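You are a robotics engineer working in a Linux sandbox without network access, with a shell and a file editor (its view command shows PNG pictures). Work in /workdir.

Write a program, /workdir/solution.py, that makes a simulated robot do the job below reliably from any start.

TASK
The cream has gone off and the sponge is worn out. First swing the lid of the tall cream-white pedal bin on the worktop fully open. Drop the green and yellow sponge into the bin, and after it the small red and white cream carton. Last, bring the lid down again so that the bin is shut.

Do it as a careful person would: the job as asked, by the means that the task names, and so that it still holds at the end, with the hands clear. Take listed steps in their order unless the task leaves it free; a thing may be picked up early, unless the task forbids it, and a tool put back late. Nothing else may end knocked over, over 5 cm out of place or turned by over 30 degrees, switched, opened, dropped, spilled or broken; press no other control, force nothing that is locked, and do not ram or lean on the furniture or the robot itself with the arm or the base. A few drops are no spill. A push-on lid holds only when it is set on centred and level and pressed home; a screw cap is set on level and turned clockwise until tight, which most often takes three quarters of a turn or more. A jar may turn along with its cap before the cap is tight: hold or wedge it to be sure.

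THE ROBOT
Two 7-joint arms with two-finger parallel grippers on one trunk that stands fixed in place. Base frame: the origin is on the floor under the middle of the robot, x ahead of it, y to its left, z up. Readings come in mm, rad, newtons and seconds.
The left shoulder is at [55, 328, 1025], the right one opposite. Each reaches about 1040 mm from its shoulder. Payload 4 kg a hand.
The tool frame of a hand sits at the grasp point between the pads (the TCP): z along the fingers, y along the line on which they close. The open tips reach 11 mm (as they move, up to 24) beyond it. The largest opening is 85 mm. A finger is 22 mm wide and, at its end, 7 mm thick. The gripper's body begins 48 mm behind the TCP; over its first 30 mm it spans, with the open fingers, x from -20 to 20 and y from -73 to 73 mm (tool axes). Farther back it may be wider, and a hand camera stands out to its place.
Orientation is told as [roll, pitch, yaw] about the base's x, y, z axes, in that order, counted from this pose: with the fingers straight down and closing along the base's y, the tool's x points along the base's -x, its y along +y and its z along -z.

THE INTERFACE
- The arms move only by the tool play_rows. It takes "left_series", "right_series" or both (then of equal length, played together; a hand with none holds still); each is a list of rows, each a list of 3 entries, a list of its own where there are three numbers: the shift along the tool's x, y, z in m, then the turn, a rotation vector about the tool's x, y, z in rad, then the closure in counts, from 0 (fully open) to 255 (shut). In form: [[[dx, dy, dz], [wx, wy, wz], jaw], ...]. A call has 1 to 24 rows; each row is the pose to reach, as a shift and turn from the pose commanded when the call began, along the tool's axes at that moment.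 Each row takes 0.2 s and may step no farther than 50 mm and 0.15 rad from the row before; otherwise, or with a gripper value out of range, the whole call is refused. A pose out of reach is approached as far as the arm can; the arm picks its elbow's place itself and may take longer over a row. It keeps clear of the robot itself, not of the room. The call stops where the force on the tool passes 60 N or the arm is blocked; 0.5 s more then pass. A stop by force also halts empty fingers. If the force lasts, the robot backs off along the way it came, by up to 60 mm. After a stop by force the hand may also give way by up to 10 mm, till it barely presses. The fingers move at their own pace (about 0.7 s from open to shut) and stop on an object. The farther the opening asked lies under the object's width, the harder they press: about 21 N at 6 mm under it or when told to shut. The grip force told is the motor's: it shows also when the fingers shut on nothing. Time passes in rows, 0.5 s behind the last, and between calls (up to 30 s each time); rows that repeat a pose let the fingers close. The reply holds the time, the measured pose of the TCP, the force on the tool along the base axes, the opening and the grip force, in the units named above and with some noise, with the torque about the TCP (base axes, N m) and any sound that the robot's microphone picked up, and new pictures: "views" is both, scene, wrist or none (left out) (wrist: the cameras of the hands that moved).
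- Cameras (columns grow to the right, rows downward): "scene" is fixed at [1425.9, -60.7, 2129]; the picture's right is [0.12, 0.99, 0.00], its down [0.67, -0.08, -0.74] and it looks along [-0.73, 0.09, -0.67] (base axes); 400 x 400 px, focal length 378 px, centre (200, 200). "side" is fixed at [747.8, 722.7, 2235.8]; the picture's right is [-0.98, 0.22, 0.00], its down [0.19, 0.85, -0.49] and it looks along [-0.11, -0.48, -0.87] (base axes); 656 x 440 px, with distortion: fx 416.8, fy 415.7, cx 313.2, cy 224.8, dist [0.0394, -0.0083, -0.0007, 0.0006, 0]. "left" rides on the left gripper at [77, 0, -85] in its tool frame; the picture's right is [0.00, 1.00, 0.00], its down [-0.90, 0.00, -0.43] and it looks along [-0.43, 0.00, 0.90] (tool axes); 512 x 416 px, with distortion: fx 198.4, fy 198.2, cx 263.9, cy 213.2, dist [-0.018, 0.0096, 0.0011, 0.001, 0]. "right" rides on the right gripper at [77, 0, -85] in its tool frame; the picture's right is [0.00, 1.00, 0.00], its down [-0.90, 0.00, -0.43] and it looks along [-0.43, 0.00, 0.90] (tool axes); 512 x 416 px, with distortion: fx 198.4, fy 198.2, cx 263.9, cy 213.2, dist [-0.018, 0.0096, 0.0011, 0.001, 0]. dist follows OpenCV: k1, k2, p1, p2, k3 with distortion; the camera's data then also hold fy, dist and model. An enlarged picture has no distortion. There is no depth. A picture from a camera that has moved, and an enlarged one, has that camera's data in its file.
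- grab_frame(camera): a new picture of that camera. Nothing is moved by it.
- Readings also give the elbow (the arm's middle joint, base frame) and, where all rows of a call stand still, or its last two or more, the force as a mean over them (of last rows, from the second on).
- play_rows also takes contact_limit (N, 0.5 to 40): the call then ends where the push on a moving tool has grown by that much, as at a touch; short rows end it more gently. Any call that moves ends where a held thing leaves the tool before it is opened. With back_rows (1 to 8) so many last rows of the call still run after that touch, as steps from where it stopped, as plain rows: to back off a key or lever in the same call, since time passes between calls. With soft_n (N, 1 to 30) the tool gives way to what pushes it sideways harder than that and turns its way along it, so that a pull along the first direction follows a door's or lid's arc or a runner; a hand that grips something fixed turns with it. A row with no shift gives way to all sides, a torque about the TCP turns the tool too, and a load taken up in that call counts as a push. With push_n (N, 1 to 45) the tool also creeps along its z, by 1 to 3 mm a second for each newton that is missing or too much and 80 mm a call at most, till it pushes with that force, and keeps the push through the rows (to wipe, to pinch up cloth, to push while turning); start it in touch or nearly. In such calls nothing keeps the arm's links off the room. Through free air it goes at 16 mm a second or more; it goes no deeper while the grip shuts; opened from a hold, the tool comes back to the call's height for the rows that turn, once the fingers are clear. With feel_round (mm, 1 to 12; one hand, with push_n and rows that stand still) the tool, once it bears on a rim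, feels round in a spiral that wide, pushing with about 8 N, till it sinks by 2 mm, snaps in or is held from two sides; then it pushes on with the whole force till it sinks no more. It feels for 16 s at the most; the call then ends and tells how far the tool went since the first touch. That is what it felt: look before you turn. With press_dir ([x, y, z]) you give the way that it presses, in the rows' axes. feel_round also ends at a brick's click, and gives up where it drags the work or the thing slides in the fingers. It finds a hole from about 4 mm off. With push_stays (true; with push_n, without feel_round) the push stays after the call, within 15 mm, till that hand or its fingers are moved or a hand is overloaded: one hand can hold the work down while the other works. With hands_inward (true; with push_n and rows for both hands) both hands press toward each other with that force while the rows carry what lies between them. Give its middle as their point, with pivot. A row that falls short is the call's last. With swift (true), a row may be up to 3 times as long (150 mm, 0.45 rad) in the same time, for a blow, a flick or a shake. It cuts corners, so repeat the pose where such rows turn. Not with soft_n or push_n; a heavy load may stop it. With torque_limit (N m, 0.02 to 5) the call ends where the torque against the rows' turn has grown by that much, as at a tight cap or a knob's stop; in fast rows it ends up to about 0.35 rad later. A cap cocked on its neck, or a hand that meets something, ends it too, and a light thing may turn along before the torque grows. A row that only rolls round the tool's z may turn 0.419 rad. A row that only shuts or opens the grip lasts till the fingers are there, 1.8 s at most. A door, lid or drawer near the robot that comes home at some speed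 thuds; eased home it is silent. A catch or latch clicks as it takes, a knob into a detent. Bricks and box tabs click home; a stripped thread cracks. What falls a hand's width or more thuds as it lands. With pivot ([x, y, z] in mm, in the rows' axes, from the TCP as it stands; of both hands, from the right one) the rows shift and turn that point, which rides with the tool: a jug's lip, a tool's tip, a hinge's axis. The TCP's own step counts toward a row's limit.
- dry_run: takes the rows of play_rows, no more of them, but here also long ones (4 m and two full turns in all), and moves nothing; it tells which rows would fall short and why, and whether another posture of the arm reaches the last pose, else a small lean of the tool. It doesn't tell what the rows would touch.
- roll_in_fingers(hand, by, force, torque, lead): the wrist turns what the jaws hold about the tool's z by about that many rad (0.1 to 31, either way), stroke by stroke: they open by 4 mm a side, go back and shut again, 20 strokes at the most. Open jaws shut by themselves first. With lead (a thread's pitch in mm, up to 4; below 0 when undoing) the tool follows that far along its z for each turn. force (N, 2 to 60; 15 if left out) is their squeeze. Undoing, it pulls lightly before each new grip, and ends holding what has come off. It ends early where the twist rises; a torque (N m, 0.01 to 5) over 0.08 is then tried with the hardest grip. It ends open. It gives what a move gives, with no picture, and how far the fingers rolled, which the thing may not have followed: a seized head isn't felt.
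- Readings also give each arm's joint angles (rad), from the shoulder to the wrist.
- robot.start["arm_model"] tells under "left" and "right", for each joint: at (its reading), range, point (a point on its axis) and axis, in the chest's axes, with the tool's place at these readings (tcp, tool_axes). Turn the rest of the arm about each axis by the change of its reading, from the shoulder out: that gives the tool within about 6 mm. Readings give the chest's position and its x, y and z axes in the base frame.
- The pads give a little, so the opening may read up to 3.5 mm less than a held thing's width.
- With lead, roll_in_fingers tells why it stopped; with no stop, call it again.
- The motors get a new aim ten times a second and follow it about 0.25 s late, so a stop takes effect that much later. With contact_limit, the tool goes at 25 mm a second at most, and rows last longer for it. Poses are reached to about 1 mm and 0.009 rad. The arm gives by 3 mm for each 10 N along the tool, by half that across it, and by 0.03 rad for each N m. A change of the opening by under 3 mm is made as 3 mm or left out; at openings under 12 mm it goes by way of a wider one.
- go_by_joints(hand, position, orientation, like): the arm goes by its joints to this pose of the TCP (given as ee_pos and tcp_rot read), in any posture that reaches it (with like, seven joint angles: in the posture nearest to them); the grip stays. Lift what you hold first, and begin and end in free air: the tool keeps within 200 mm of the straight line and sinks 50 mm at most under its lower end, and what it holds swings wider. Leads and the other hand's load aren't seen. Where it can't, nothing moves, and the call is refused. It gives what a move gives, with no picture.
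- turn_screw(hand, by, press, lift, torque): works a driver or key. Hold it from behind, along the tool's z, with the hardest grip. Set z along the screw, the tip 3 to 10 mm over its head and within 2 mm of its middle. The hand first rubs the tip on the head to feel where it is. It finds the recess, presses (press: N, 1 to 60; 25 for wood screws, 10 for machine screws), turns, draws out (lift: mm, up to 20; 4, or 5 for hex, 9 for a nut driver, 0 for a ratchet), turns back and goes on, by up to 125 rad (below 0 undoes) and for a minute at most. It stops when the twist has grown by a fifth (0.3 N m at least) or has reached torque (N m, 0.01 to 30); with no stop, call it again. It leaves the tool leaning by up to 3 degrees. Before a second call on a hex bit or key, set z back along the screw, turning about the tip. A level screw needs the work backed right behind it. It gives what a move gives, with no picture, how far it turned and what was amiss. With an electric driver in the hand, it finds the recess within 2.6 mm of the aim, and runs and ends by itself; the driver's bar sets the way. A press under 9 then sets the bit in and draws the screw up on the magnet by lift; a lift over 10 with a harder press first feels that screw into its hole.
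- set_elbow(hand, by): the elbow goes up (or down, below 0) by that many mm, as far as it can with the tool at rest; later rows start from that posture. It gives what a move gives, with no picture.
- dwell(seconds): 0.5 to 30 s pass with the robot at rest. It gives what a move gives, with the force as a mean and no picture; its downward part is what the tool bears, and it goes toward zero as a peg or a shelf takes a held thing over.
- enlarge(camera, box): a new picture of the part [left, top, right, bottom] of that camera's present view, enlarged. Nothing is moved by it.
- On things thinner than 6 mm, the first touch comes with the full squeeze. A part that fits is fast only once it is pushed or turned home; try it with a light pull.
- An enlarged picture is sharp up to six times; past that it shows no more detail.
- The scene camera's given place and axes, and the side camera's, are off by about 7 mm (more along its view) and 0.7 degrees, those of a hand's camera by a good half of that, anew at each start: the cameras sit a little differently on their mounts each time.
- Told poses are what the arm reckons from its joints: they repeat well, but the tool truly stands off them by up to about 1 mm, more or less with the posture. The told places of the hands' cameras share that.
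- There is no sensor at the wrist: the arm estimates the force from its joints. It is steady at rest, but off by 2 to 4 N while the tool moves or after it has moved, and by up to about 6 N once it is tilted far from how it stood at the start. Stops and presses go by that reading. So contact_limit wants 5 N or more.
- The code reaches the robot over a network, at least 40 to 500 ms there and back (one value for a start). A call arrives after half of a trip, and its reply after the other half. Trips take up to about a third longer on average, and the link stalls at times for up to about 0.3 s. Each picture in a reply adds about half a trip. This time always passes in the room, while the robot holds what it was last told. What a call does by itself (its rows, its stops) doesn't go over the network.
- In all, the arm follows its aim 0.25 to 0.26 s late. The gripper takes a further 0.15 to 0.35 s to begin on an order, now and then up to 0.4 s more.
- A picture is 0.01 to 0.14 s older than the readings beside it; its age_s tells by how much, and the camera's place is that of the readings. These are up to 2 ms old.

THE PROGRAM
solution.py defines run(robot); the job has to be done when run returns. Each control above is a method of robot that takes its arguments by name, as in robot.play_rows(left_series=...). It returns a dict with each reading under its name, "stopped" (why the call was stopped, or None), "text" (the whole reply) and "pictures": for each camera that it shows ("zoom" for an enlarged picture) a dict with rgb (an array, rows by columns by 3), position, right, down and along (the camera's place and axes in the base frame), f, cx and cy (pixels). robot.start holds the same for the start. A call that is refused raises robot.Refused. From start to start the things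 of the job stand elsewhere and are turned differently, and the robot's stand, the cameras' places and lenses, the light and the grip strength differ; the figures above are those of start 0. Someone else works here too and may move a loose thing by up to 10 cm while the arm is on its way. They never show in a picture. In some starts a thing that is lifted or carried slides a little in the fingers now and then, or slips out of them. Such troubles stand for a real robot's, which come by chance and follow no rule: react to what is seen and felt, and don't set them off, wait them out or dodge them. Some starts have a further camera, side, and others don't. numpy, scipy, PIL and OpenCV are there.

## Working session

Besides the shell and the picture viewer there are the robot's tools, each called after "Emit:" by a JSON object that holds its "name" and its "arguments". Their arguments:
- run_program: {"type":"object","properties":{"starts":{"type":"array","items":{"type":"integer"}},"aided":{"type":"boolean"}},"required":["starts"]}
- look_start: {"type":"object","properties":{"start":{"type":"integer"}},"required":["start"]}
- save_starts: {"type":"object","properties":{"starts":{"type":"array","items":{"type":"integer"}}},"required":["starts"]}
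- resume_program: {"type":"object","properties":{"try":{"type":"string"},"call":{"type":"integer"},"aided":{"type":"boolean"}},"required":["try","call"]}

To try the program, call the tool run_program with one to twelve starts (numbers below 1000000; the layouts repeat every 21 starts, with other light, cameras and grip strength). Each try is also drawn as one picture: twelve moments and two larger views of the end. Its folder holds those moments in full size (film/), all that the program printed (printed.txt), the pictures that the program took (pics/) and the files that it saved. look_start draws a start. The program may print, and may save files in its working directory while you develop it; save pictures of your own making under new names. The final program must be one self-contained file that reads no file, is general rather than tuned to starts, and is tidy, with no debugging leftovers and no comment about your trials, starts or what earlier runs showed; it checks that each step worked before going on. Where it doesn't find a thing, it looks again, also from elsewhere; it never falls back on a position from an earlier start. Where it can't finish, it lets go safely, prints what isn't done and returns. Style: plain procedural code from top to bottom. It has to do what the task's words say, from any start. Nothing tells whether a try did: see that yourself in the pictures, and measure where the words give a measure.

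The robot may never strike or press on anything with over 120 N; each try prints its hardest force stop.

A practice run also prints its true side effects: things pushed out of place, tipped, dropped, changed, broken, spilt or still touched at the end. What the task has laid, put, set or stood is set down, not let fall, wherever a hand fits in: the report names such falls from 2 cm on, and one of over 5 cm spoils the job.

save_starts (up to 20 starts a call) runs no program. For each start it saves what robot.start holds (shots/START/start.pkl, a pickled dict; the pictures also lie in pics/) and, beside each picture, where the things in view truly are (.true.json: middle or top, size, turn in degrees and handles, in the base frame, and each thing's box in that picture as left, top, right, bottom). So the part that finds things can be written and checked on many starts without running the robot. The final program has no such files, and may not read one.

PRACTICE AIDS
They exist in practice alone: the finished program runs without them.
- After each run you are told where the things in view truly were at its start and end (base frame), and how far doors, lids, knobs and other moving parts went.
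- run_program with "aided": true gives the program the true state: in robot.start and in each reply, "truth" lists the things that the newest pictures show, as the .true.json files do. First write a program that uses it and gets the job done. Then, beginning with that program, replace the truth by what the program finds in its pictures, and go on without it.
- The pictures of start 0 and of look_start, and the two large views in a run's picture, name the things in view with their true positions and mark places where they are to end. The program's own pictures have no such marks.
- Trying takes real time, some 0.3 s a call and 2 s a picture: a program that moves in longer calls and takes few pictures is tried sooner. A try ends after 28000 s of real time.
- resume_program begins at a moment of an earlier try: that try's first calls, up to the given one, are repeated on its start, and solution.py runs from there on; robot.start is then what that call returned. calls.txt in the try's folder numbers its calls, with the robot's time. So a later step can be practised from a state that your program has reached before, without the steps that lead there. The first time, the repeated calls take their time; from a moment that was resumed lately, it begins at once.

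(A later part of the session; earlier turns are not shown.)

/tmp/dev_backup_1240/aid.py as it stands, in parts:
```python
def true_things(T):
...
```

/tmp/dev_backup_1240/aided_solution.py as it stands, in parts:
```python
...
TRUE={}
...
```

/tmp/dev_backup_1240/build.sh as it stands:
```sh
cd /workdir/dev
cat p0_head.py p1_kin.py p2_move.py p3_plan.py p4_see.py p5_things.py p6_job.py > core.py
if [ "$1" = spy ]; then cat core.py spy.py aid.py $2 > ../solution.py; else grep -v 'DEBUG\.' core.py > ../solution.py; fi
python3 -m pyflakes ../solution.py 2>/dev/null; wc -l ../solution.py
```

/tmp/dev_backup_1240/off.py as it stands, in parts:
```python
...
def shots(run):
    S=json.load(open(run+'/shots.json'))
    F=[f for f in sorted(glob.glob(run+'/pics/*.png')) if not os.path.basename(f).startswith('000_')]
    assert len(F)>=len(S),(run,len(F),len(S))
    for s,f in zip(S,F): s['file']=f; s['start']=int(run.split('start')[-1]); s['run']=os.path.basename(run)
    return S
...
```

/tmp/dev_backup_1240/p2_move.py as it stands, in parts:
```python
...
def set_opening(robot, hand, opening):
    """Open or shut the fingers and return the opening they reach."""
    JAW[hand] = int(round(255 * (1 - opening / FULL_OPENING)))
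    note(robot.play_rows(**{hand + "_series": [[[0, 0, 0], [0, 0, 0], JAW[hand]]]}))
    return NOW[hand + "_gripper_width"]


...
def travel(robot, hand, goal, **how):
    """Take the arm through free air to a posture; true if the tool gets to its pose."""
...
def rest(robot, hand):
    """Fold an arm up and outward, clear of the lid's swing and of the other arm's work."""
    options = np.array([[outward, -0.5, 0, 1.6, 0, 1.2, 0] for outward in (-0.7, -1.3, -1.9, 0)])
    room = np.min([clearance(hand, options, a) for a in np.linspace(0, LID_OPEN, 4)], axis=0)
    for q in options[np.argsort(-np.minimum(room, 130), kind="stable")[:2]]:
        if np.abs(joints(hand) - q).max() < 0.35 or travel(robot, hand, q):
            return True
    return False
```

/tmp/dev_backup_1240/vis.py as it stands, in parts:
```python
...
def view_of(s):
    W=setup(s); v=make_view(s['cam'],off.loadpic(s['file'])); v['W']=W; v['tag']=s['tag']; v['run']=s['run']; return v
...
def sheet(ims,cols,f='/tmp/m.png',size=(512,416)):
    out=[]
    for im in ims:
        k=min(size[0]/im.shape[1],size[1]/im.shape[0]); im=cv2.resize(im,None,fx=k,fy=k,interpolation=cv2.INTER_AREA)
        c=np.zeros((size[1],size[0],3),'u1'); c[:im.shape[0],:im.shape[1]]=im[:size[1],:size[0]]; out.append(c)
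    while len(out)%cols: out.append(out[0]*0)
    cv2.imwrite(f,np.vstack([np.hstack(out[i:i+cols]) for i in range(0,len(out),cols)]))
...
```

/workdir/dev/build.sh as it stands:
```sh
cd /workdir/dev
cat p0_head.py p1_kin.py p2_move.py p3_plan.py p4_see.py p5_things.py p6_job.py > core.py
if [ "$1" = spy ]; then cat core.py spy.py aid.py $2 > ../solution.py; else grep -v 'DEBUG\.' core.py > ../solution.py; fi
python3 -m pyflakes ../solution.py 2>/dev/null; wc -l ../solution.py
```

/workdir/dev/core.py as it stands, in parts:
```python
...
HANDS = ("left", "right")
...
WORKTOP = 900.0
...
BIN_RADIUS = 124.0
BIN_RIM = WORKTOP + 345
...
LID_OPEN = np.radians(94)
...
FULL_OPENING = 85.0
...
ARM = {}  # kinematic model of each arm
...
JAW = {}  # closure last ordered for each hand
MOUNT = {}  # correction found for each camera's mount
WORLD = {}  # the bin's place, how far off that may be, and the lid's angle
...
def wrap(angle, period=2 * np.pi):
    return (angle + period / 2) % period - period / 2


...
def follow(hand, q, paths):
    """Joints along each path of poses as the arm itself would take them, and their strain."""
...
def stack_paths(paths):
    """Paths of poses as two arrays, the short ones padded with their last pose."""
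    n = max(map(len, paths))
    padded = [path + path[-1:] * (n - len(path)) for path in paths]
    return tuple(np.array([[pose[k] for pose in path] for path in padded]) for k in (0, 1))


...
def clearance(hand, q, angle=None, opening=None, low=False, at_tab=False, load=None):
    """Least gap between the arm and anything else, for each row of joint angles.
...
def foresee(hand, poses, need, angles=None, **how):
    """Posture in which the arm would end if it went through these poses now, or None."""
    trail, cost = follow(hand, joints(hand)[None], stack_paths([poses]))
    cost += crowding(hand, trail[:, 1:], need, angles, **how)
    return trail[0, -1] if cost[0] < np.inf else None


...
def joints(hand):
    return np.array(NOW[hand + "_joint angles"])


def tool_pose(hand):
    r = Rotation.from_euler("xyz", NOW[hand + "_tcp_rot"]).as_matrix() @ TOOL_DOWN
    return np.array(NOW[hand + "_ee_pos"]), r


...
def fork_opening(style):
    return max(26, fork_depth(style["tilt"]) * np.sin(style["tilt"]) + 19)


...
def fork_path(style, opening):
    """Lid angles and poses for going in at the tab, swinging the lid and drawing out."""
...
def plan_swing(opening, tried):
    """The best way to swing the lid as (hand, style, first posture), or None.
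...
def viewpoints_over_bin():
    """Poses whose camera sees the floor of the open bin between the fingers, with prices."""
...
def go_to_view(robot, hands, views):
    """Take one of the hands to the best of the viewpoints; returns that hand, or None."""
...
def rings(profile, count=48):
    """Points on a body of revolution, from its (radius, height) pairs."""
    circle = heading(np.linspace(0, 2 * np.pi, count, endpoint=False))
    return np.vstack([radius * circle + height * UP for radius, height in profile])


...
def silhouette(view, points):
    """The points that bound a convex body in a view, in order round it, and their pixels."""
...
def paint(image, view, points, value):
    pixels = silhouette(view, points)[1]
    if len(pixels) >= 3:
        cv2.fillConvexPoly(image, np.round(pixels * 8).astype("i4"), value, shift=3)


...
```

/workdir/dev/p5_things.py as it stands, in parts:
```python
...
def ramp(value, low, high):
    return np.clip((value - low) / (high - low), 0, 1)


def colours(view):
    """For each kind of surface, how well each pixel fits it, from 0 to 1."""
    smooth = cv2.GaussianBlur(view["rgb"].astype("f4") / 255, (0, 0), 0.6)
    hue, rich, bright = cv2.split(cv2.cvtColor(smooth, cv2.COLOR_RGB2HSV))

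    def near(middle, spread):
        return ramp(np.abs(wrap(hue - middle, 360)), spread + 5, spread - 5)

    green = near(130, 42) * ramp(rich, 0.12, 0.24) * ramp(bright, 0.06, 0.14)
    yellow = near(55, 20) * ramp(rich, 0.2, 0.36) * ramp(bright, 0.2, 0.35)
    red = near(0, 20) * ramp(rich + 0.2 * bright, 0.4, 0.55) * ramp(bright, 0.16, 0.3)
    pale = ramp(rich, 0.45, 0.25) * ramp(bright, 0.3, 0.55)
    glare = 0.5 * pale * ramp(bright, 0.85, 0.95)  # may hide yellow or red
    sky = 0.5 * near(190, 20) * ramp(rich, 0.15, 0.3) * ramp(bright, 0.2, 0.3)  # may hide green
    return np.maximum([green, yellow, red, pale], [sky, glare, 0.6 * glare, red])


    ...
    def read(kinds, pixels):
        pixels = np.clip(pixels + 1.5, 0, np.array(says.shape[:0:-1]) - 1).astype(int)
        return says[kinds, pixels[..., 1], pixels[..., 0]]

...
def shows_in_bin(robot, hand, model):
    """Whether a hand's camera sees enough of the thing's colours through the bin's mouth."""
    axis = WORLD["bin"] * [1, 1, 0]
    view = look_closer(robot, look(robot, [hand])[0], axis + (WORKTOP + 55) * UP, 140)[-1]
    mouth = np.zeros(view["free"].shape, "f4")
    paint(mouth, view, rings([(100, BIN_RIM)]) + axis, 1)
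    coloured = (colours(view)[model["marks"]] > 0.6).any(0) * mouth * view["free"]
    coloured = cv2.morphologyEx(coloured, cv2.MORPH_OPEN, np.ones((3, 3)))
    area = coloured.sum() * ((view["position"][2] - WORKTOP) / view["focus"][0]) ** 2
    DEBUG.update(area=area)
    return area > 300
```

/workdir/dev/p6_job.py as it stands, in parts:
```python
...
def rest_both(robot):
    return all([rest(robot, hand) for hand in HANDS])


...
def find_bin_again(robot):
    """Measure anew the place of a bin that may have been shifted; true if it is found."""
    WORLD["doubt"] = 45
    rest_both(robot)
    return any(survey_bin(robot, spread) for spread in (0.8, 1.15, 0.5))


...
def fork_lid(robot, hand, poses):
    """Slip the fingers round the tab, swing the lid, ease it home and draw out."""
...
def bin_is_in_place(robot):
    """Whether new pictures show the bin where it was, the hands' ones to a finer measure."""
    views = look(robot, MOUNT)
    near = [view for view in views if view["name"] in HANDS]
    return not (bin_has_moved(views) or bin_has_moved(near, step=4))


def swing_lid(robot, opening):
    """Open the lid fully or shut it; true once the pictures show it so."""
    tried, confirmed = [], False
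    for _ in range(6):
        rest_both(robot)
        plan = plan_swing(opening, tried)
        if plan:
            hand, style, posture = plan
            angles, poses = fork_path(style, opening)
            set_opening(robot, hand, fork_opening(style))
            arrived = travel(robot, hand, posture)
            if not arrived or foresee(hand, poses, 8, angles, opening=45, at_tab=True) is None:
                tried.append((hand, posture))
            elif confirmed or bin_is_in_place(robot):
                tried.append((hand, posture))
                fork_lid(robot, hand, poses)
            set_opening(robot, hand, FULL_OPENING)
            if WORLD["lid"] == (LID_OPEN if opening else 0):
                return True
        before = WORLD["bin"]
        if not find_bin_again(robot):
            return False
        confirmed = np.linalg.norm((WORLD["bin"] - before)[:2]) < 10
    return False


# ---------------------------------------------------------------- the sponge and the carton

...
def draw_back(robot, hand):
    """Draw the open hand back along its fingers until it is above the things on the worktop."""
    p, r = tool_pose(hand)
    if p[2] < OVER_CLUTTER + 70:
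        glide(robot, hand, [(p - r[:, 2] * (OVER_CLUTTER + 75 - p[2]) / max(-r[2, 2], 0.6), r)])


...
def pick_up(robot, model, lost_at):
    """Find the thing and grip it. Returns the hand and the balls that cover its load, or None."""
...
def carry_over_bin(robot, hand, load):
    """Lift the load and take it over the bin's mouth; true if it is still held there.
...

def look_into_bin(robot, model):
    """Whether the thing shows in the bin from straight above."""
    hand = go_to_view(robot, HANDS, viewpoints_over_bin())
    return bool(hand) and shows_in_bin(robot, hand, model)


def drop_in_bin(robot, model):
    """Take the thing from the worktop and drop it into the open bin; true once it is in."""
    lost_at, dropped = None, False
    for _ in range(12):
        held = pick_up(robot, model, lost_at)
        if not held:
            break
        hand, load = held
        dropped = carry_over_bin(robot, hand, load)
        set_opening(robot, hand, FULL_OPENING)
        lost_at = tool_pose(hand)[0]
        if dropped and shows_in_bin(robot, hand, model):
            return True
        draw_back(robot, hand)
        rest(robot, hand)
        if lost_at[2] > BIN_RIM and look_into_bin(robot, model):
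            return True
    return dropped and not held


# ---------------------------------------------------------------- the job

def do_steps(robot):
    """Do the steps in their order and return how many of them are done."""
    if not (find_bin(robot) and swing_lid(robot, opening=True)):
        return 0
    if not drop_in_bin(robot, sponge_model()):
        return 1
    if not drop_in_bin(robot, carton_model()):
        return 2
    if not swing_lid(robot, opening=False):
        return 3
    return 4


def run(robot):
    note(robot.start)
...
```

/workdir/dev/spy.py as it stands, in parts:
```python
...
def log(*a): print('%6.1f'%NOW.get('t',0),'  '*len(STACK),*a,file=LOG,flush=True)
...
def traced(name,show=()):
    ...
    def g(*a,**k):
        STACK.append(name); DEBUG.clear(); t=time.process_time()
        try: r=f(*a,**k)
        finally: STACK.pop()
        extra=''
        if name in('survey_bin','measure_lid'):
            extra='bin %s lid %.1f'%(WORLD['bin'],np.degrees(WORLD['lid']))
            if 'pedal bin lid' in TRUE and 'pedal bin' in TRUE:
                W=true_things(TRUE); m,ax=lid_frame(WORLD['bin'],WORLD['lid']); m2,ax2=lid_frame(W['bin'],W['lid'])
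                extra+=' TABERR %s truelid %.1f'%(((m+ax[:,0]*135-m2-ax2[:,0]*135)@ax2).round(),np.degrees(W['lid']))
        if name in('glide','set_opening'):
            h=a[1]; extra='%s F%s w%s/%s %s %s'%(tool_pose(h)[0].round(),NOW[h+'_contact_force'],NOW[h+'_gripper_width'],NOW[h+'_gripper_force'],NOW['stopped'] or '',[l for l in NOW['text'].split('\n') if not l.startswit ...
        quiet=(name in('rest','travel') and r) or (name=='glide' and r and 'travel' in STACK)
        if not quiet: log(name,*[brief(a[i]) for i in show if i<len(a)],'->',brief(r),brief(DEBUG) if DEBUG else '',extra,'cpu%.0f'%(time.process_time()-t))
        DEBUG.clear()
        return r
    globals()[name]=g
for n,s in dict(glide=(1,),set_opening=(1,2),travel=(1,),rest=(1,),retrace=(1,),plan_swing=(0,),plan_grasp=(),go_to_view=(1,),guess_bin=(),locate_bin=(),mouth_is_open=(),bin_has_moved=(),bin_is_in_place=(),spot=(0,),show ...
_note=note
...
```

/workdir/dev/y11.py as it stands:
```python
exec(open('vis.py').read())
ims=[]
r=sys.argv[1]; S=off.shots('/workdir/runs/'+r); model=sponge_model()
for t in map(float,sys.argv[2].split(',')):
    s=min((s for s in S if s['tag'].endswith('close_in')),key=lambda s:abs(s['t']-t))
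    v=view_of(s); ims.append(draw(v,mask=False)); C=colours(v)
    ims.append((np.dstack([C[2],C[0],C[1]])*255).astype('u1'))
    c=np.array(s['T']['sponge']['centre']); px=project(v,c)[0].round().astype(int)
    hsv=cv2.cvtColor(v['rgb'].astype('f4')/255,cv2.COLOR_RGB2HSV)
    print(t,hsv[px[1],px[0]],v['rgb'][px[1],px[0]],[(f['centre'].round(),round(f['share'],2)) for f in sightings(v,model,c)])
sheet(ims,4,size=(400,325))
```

View /tmp/m.png

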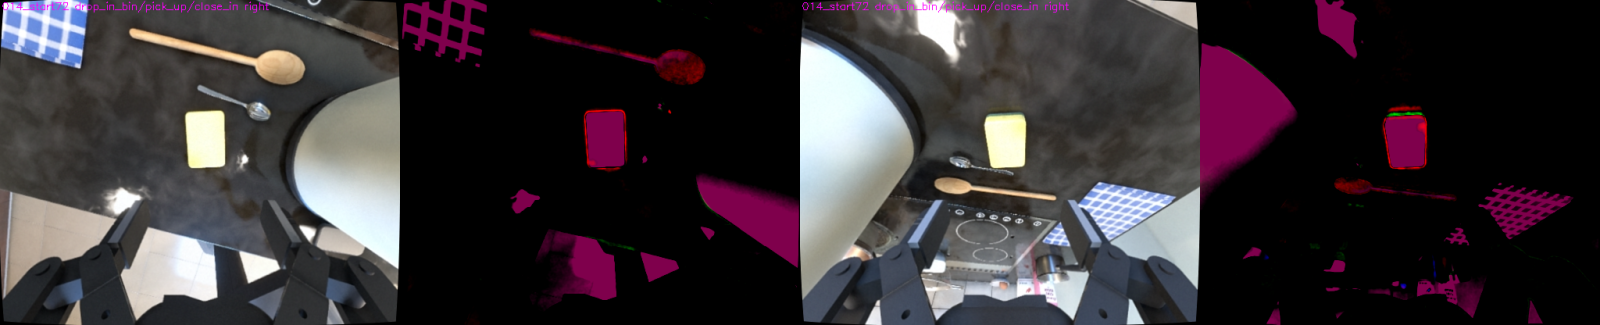

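```bash
cd /workdir/dev && export OMP_NUM_THREADS=1 OPENBLAS_NUM_THREADS=1; awk '/plan_swing False/{p=1} p' ../runs/014_start71/log.txt | sed -E 's/ +/ /g' | cut -c1-150 | grep -v 'go_to_view\|set_open\|locate_bin'; sed -n 1,3p ../runs/014_start71/calls.txt | cut -c1-200; awk '{t=$0} {print}' ../runs/014_start71/calls.txt | grep -n . | awk -F'[ ,]+' '1' | grep -E ' 2(2[7-9]|[3-8][0-9])\.[0-9]' | cut -c1-170 | head -40
```

```text
 227.6 plan_swing False -> [left {side:1 swing:[0. 0.] tilt:0.52} [ 1.33 -0.64 1.68 0.81 -0.49 1.14 0.9 ]] cpu1
 263.0 survey_bin -> True bin [502.4 565.89 -2.32] lid 94.0 TABERR [1. 1. 7.] truelid 94.0 cpu5
 263.0 find_bin_again -> True cpu6
 263.0 plan_swing False -> [left {side:1 swing:[0. 0.] tilt:0.73} [ 1.15 -0.35 1.94 1.07 2.21 -1.01 -2.07]] cpu1
 282.8 travel left -> False cpu1
 315.5 survey_bin -> True bin [502.61 566.32 -2.33] lid 94.0 TABERR [1. 2. 8.] truelid 94.0 cpu6
 315.5 find_bin_again -> True cpu6
 315.5 plan_swing False -> [left {side:1 swing:[ 0.44 -0.21] tilt:0.73} [-2.05 0.57 -1.61 1.28 -0.79 0.62 1.07]] cpu1
 334.0 glide left -> True [ 577. 687. 1510.] F[0.8, -5.7, -0.7] w42.0/0.1 cpu0
 343.7 glide left -> True [ 378. 482. 1283.] F[4.7, -4.8, -3.0] w42.5/0.7 cpu0
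 348.7 glide left -> True [ 377. 479. 1252.] F[2.9, -7.3, -1.2] w42.0/0.1 cpu0
 350.5 glide left -> True [ 310. 501. 1251.] F[4.6, -4.3, -2.4] w42.0/0.1 cpu0
 350.5 mouth_is_open -> False {greys:[210.48627 253.01413]} cpu0
 350.5 measure_lid -> None bin [502.61 566.32 -2.33] lid 0.0 TABERR [-8. 2. 0.] truelid -0.0 cpu0
 350.5 fork_lid -> None cpu0
 352.8 swing_lid -> True cpu16
1 2.6 s play_rows
2 5.2 s play_rows
3 5.3 s grab_frame
125:125 227.6 s go_by_joints
126:126 229.6 s play_rows
127:127 232.9 s play_rows
128:128 234.3 s play_rows
129:129 237.4 s play_rows
130:130 240.2 s go_by_joints
131:131 241.6 s play_rows
132:132 244.2 s go_by_joints
133:133 247.0 s go_by_joints
134:134 247.1 s grab_frame
135:135 247.2 s enlarge
136:136 250.2 s go_by_joints
137:137 252.8 s go_by_joints
138:138 253.8 s play_rows
139:139 258.4 s play_rows
140:140 258.4 s grab_frame
141:141 258.6 s enlarge
142:142 263.0 s play_rows
143:143 269.3 s play_rows
144:144 272.8 s go_by_joints
145:145 275.6 s go_by_joints
146:146 278.6 s go_by_joints
147:147 279.7 s go_by_joints
148:148 280.7 s go_by_joints
149:149 281.8 s go_by_joints
150:150 282.8 s go_by_joints
151:151 284.2 s play_rows
152:152 287.3 s go_by_joints
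```

```bash
cd /workdir/dev && export OMP_NUM_THREADS=1 OPENBLAS_NUM_THREADS=1; python3 - <<'EOF'
def sub(f,a,b):
    s=open(f).read(); assert s.count(a)==1,(f,a,s.count(a)); open(f,'w').write(s.replace(a,b))
sub('p5_things.py','''    yellow = near(55, 20) * ramp(rich, 0.2, 0.36) * ramp(bright, 0.2, 0.35)
''','''    washed_out = 0.25 * ramp(bright, 0.9, 0.99)
    yellow = near(55, 20) * ramp(rich + washed_out, 0.2, 0.36) * ramp(bright, 0.2, 0.35)
''')
s=open('spy.py').read()
s=s.replace("        quiet=(name","""        if name=='travel' and r and np.abs(joints(a[1])-a[2]).max()>0.25 and 'rest' not in STACK and 'go_to_view' not in STACK: log('POSTURE',a[2],'got',joints(a[1]))
        if name=='go_by_joints': extra='want %s got %s'%(a[2],joints(a[1]))
        if name=='foresee' and 'swing_lid' in STACK and 'travel' not in STACK and r is None:
            tr,c=follow(a[0],joints(a[0])[None],stack_paths([a[1]])); lo,hi=ARM[a[0]]['range']
            extra='strain %s spare %.2f jump %.2f gap %.0f'%(c,np.minimum(tr-lo,hi-tr).min(),np.abs(np.diff(tr[0],axis=0)).max(),clearance(a[0],tr[0,1:],a[3],**k).min())
        if name=='foresee' and not extra: return r
        if name=='go_by_joints' and r: return r
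        quiet=(name""")
s=s.replace("dict(glide=(1,),","dict(foresee=(),go_by_joints=(1,),glide=(1,),")
open('spy.py','w').write(s)
open('res.py','w').write('''
def do_steps(robot):
    WORLD.update(bin=np.array([494.7,560.5,np.radians(-133)]),lid=LID_OPEN)
    if 'pedal bin lid' in TRUE: WORLD['bin']=true_things(TRUE)['bin']
    g=robot.go_by_joints
    def gg(**k):
        try: r=g(**k)
        except robot.Refused as e: log('REFUSED',np.array(k['like']),str(e)[:200]); raise
        log('leg',np.array(k['like']),'->',np.array(r[k['hand']+'_joint angles']))
        return r
    robot.go_by_joints=gg
    MOUNT.update({c:np.zeros(6) for c in ('scene','left','right')})
    return 3+swing_lid(robot,False)
''')
EOF
python3 y11.py 014_start72 173.8,195.8,219.3; sed -n 118,125p ../runs/014_start71/calls.txt; bash build.sh spy res.py
```

```text
173.8 [64.8   0.1   0.99] [251 253 228] [(array([ 738., -240.,  916.]), np.float64(0.95)), (array([ 878., -457.,  916.]), np.float64(-0.29)), (array([ 778., -393.,  916.]), np.float64(-0.66))]
195.8 [60.    0.03  1.  ] [255 255 248] [(array([ 738., -245.,  916.]), np.float64(0.47)), (array([ 783., -342.,  945.]), np.float64(-0.73)), (array([ 893., -423.,  916.]), np.float64(-0.41))]
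219.3 [60.   0.1  1. ] [255 255 230] [(array([ 741., -249.,  916.]), np.float64(0.94))]
118 221.5 s grab_frame
119 221.7 s grab_frame
120 221.8 s grab_frame
121 221.9 s grab_frame
122 223.8 s play_rows
123 223.9 s grab_frame
124 224.1 s enlarge
125 227.6 s go_by_joints
1588 ../solution.py
```

Emit:
{"name": "resume_program", "arguments": {"try": "014_start71", "call": 123, "aided": true}}

```text
start 71: the program ran to its end; ended at 276 s after 22 calls; force stops 0; side effects: none; picture: runs/015_start71/film.png
truly, at the start (base frame, mm): pedal bin lid middle [495.0, 561.0, 1263.0], turned to -0.0 degrees (shut 0.0, open 94.0); sponge middle [130.0, 554.0, 916.0]; pedal bin middle [496.0, 562.0, 1072.0], turned -43.0 degrees; single cream carton middle [704.0, 101.0, 966.0], turned 79.0 degrees; teaspoon middle [286.0, 739.0, 907.0], turned -51.0 degrees; wooden spoon middle [297.0, 820.0, 908.0], turned -41.0 degrees; pedal middle [393.0, 453.0, 939.0], turned to -0.0 degrees (shut 0.0, open 6.0); middle ring key middle [374.0, 919.0, 903.0], slid to -0.0 (shut 0.0, open 2.0); hob minus key middle [445.0, 848.0, 903.0], slid to -0.0 (shut 0.0, open 2.0); front left ring key middle [346.0, 947.0, 903.0], slid to -0.0 (shut 0.0, open 2.0); hob plus key middle [473.0, 820.0, 903.0], slid to -0.0 (shut 0.0, open 2.0); back left ring key middle [317.0, 975.0, 903.0], slid to -0.0 (shut 0.0, open 2.0); hob power key middle [275.0, 1018.0, 903.0], slid to -0.0 (shut 0.0, open 2.0)
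truly, at the end (base frame, mm): pedal bin lid middle [495.0, 562.0, 1263.0], turned to -0.0 degrees (shut 0.0, open 94.0); sponge middle [433.0, 546.0, 940.0]; pedal bin middle [495.0, 563.0, 1072.0], turned -43.0 degrees; single cream carton middle [497.0, 626.0, 957.0], turned -97.0 degrees; pedal middle [392.0, 454.0, 939.0], turned to -0.0 degrees (shut 0.0, open 6.0)
truly, parts that move: pedal bin lid turns from 0 (shut) to 94 (open) degrees: -0 at the start, -0 to 94 on the way, -0 at the end; pedal turns from 0 (shut) to 6 (open) degrees: -0 at the start, -0 to -0 on the way, -0 at the end; middle ring key slides from 0 (shut) to 2 (open) mm: -0 at the start, -0 to -0 on the way, -0 at the end; hob minus key slides from 0 (shut) to 2 (open) mm: -0 at the start, -0 to -0 on the way, -0 at the end; front left ring key slides from 0 (shut) to 2 (open) mm: -0 at the start, -0 to -0 on the way, -0 at the end; hob plus key slides from 0 (shut) to 2 (open) mm: -0 at the start, -0 to -0 on the way, -0 at the end; back left ring key slides from 0 (shut) to 2 (open) mm: -0 at the start, -0 to -0 on the way, -0 at the end; hob power key slides from 0 (shut) to 2 (open) mm: -0 at the start, -0 to -0 on the way, -0 at the end
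The job is done.
```

```bash
cd /workdir/dev && sed -E 's/ +/ /g' ../runs/015_start71/log.txt | cut -c1-200; python3 - <<'EOF'
import json,numpy as np
np.set_printoptions(precision=2,suppress=True,linewidth=200)
S=json.load(open('/workdir/runs/014_start71/shots.json'))
for s in S:
    if 220<s['t']<260: print(round(s['t'],1),s['tag'],np.array(s['q']['left']),s['bin'])
EOF
```

```text
 224.1 leg [ 0. -0.5 0. 1.6 0. 1.2 0. ] -> [ 0. -0.5 0. 1.6 -0.01 1.2 0. ]
 227.5 plan_swing False -> [left {side:1 swing:[0. 0.] tilt:0.52} [ 1.39 -0.56 2. 0.77 2.35 -1.25 -2.14]] cpu0
 229.7 set_opening left 34.50 -> 34.50 [ 369. 329. 1330.] F[3.3, -1.9, -2.5] w34.5/0.1 cpu0
 229.7 leg [ 0.2 -0.46 0.54 1.56 0.66 0.38 -0.57] -> [ 0.2 -0.45 0.54 1.55 0.62 0.38 -0.52]
 233.1 leg [ 0.4 -0.41 1.07 1.53 1.32 -0.45 -1.14] -> [ 0.42 -0.42 1.07 1.53 1.32 -0.43 -1.12]
 236.2 leg [ 0.6 -0.36 1.61 1.49 1.99 -1.27 -1.71] -> [ 0.61 -0.38 1.59 1.49 2.01 -1.25 -1.71]
 241.1 bin_has_moved -> False {here:313.44 best:313.44 shift:[ 0. -8. 0.]} cpu0
 241.1 bin_has_moved -> False {here:29.44 best:29.44 shift:[-4. 0. 0.]} cpu0
 241.1 bin_is_in_place -> True cpu1
 245.6 glide left -> True [ 569. 686. 1514.] F[1.8, -4.5, -0.8] w34.5/0.1 cpu0
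 254.6 glide left -> True [ 371. 489. 1282.] F[3.5, -5.2, -2.7] w34.5/0.2 cpu0
 259.4 glide left -> True [ 371. 487. 1251.] F[4.4, -4.5, -1.1] w34.5/0.1 cpu0
 261.1 glide left -> True [ 319. 534. 1251.] F[2.3, -6.9, 0.9] w34.5/0.0 cpu0
 261.1 mouth_is_open -> False {greys:[210.60521]} cpu0
 261.1 measure_lid -> None bin [495. 563. -2.33] lid 0.0 TABERR [-0. -0. 0.] truelid -0.0 cpu0
 261.1 fork_lid -> None cpu0
 263.1 set_opening left 85.00 -> 85.20 [ 319. 534. 1251.] F[2.3, -6.9, 0.8] w85.2/0.1 cpu0
 263.1 swing_lid -> True cpu2
 264.5 leg [ 0.37 -0.87 0.85 1.86 1.71 -0.45 -0.02] -> [ 0.11 -0.65 0.97 1.85 1.52 -0.81 -0.02]
 268.3 go_by_joints left -> False want [ 0. -0.5 0. 1.6 0. 1.2 0. ] got [ 0.11 -0.65 0.97 1.85 1.52 -0.81 -0.02] cpu0
 268.3 leg [ 0.05 -0.58 0.48 1.73 0.76 0.19 -0.01] -> [ 0.04 -0.57 0.48 1.73 0.74 0.18 0.01]
 272.2 leg [ 0. -0.5 0. 1.6 0. 1.2 0. ] -> [ 0.02 -0.5 0. 1.6 0.01 1.21 -0.01]
221.5 drop_in_bin/carry_over_bin [-0.39  0.07  0.53  1.1  -0.65  1.47  0.85] [496.0375475747035, 563.999361591809, -2.3073885940866865]
221.5 drop_in_bin/carry_over_bin [-0.39  0.07  0.53  1.1  -0.65  1.47  0.85] [496.0375475747035, 563.999361591809, -2.3073885940866865]
221.5 drop_in_bin/carry_over_bin [-0.39  0.07  0.53  1.1  -0.65  1.47  0.85] [496.0375475747035, 563.999361591809, -2.3073885940866865]
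221.5 drop_in_bin/carry_over_bin [-0.39  0.07  0.53  1.1  -0.65  1.47  0.85] [496.0375475747035, 563.999361591809, -2.3073885940866865]
223.8 drop_in_bin/shows_in_bin [-0.39  0.07  0.53  1.11 -0.65  1.47  0.85] [496.0375475747035, 563.999361591809, -2.3073885940866865]
223.8 drop_in_bin/shows_in_bin [-0.39  0.07  0.53  1.11 -0.65  1.47  0.85] [496.0375475747035, 563.999361591809, -2.3073885940866865]
247.0 swing_lid/find_bin_again/survey_bin [-0.84 -0.31  0.79  1.44 -0.9   1.78  1.28] [496.0375475747035, 563.999361591809, -2.3073885940866865]
247.0 swing_lid/find_bin_again/survey_bin [-0.84 -0.31  0.79  1.44 -0.9   1.78  1.28] [496.0375475747035, 563.999361591809, -2.3073885940866865]
258.4 swing_lid/find_bin_again/survey_bin [-0.  -0.5  0.   1.6 -0.   1.2  0. ] [496.0375475747035, 563.999361591809, -2.3073885940866865]
258.4 swing_lid/find_bin_again/survey_bin [-0.  -0.5  0.   1.6 -0.   1.2  0. ] [496.0375475747035, 563.999361591809, -2.3073885940866865]
```

```bash
cd /workdir/dev && export OMP_NUM_THREADS=1 OPENBLAS_NUM_THREADS=1; python3 - <<'EOF'
def sub(f,a,b):
    s=open(f).read(); assert s.count(a)==1,(f,a,s.count(a)); open(f,'w').write(s.replace(a,b))
s=open('p6_job.py').read()
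a=s.index('def swing_lid'); b=s.index('# ---------------------------------------------------------------- the sponge and the carton')
s=s[:a]+'''def go_to_tab(robot, opening, tried):
    """Bring a hand before the tab. Returns it and the poses that swing the lid, or None."""
    for _ in range(4):
        rest_both(robot)
        plan = plan_swing(opening, tried)
        if not plan:
            continue
        hand, style, posture = plan
        tried.append((hand, posture))
        angles, poses = fork_path(style, opening)
        set_opening(robot, hand, fork_opening(style))
        arrived = travel(robot, hand, posture)
        if arrived and foresee(hand, poses, 8, angles, opening=45, at_tab=True) is not None:
            return hand, poses
    return None


def swing_lid(robot, opening):
    """Open the lid fully or shut it; true once the pictures show it so."""
    goal = LID_OPEN if opening else 0.0
    tried, confirmed = [], False
    for _ in range(5):
        ready = go_to_tab(robot, opening, tried)
        if ready and (confirmed or bin_is_in_place(robot)):
            fork_lid(robot, *ready)
        before = WORLD["bin"]
        if WORLD["lid"] == goal or not find_bin_again(robot):
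            break
        confirmed = np.linalg.norm((WORLD["bin"] - before)[:2]) < 12
        if not confirmed:
            tried.clear()
    return WORLD["lid"] == goal


'''+s[b:]
open('p6_job.py','w').write(s)
sub('p2_move.py','''    """Fold an arm up and outward, clear of the lid's swing and of the other arm's work."""
''','''    """Open an empty hand and fold its arm up, clear of the lid and of the other arm's work."""
    if JAW[hand]:
        set_opening(robot, hand, FULL_OPENING)
''')
sub('spy.py',"swing_lid=(),","swing_lid=(),go_to_tab=(),")
EOF
cat > y12.py <<'EOF'
exec(open('vis.py').read())
import glob
ims=[]
for r in sorted(sum((glob.glob('/workdir/runs/'+p) for p in sys.argv[1:]),[])):
    S=[s for s in off.shots(r) if s['tag'].endswith('shows_in_bin') and 'zoom' in s['file']]
    for s in S[-2:]:
        v=view_of(s); im=v['rgb'][:,:,::-1].copy(); C=colours(v)
        cs,_=cv2.findContours((C[2]>.6).astype('u1'),cv2.RETR_LIST,cv2.CHAIN_APPROX_NONE); cv2.drawContours(im,cs,-1,(255,255,0),1)
        P=silhouette(v,rings([(100,BIN_RIM)])+WORLD['bin']*[1,1,0])[1]
        if len(P)>2: cv2.polylines(im,[P.round().astype('i4')],True,(0,255,255),2)
        cv2.putText(im,os.path.basename(r)+' '+s['tag'][12:20],(2,22),0,.8,(255,0,255),2); ims.append(im)
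sheet(ims,6,size=(260,260))
EOF
python3 y12.py '014_start55' '014_start66' '014_start7[1349]'
```

```text
(no output)
```

View /tmp/m.png

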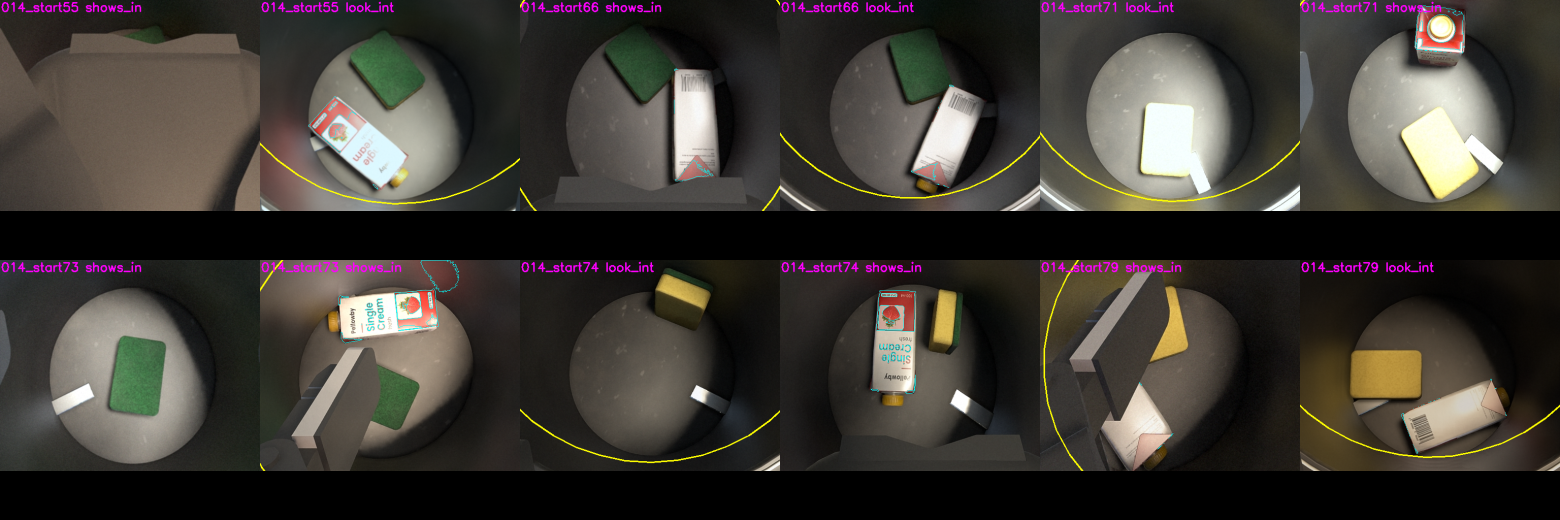

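```bash
cd /workdir/dev && export OMP_NUM_THREADS=1 OPENBLAS_NUM_THREADS=1; cat > y13.py <<'EOF'
exec(open('vis.py').read())
import glob
rows=[]
for r in sorted(sum((glob.glob('/workdir/runs/'+p) for p in sys.argv[1:]),[])):
    S=[s for s in off.shots(r) if s['tag'].endswith('shows_in_bin') and 'zoom' in s['file']]
    ts=[float(l.split()[0]) for l in open(r+'/log.txt') if 'drop_in_bin sponge' in l][0]
    for s in S:
        view=view_of(s); axis = WORLD["bin"] * [1, 1, 0]
        mouth = np.zeros(view["free"].shape, "f4"); paint(mouth, view, rings([(100, BIN_RIM)]) + axis, 1)
        C=colours(view); k=((view["position"][2] - WORKTOP) / view["focus"][0]) ** 2
        a=lambda x:int(cv2.morphologyEx(x*mouth*view['free'], cv2.MORPH_OPEN, np.ones((3, 3))).sum()*k)
        hue,rich,bright=cv2.split(cv2.cvtColor(cv2.GaussianBlur(view["rgb"].astype("f4") / 255, (0, 0), 0.6), cv2.COLOR_RGB2HSV))
        rows.append((s['t']>ts+.1,os.path.basename(r)[4:],s['tag'][12:16],'GY',a((C[:2]>.6).any(0)),'R',[a(C[2]>t) for t in (.6,.35)],[a((np.abs(wrap(hue,360))<22)&(rich>t)&(bright>.3)) for t in (.35,.3,.25,.2)]))
for x in sorted(rows,key=lambda x:x[0]): print('carton' if x[0] else 'sponge',*x[1:])
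EOF
python3 y13.py '014_*'
```

```text
sponge start55 show GY 22700 R [0, 0] [0, 0, 0, 0]
sponge start64 show GY 0 R [0, 0] [0, 0, 0, 0]
sponge start64 look GY 1615 R [0, 0] [0, 0, 0, 0]
sponge start66 show GY 9471 R [0, 0] [0, 0, 0, 0]
sponge start71 show GY 273 R [0, 0] [0, 0, 0, 0]
sponge start71 look GY 1237 R [0, 0] [0, 0, 0, 0]
sponge start73 show GY 10446 R [0, 0] [0, 0, 0, 0]
sponge start74 show GY 3072 R [0, 0] [0, 0, 0, 0]
sponge start79 show GY 8868 R [0, 0] [0, 0, 0, 0]
carton start55 show GY 54 R [0, 0] [0, 0, 0, 0]
carton start55 look GY 11754 R [1605, 1761] [1631, 3766, 4858, 5753]
carton start64 look GY 1617 R [0, 0] [0, 0, 0, 0]
carton start66 look GY 6827 R [0, 0] [0, 0, 0, 0]
carton start66 show GY 8437 R [0, 12] [6, 18, 23, 26]
carton start66 look GY 6871 R [424, 687] [421, 884, 956, 1004]
carton start71 show GY 13246 R [2808, 3039] [2718, 2910, 3112, 3376]
carton start73 show GY 6136 R [4674, 5895] [5119, 6043, 7054, 8106]
carton start74 look GY 2825 R [0, 0] [0, 0, 0, 0]
carton start74 show GY 4536 R [3467, 3868] [3454, 3856, 4752, 5246]
carton start79 show GY 8561 R [0, 6] [0, 6, 411, 789]
carton start79 look GY 11389 R [36, 54] [59, 65, 68, 68]
```

```bash
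cd /workdir/dev && export OMP_NUM_THREADS=1 OPENBLAS_NUM_THREADS=1; python3 - <<'EOF'
def sub(f,a,b):
    s=open(f).read(); assert s.count(a)==1,(f,a,s.count(a)); open(f,'w').write(s.replace(a,b))
s=open('p6_job.py').read()
a=s.index('def look_into_bin'); b=s.index('# ---------------------------------------------------------------- the job')
s=s[:a]+'''def look_into_bin(robot, model):
    """Whether the thing shows in the bin from straight above."""
    rest_both(robot)
    hand = go_to_view(robot, HANDS, viewpoints_over_bin())
    return bool(hand) and shows_in_bin(robot, hand, model)


def drop_in_bin(robot, model):
    """Take the thing from the worktop and drop it into the open bin; true once it is in.

    A thing that was let go over the mouth and is nowhere outside counts as in, even if hidden.
    """
    lost_at, dropped = None, False
    for _ in range(12):
        held = pick_up(robot, model, lost_at)
        if not held:
            return dropped or (lost_at is not None and look_into_bin(robot, model))
        hand, load = held
        dropped = carry_over_bin(robot, hand, load)
        set_opening(robot, hand, FULL_OPENING)
        lost_at = tool_pose(hand)[0]
        if np.linalg.norm((lost_at - WORLD["bin"])[:2]) < BIN_RADIUS:
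            if shows_in_bin(robot, hand, model) or look_into_bin(robot, model):
                return True
        else:
            draw_back(robot, hand)
    return False


'''+s[b:]
open('p6_job.py','w').write(s)
sub('p5_things.py','[model["marks"]] > 0.6)','[model["marks"]] > 0.55)')
EOF
bash build.sh spy
```

```text
1588 ../solution.py
```

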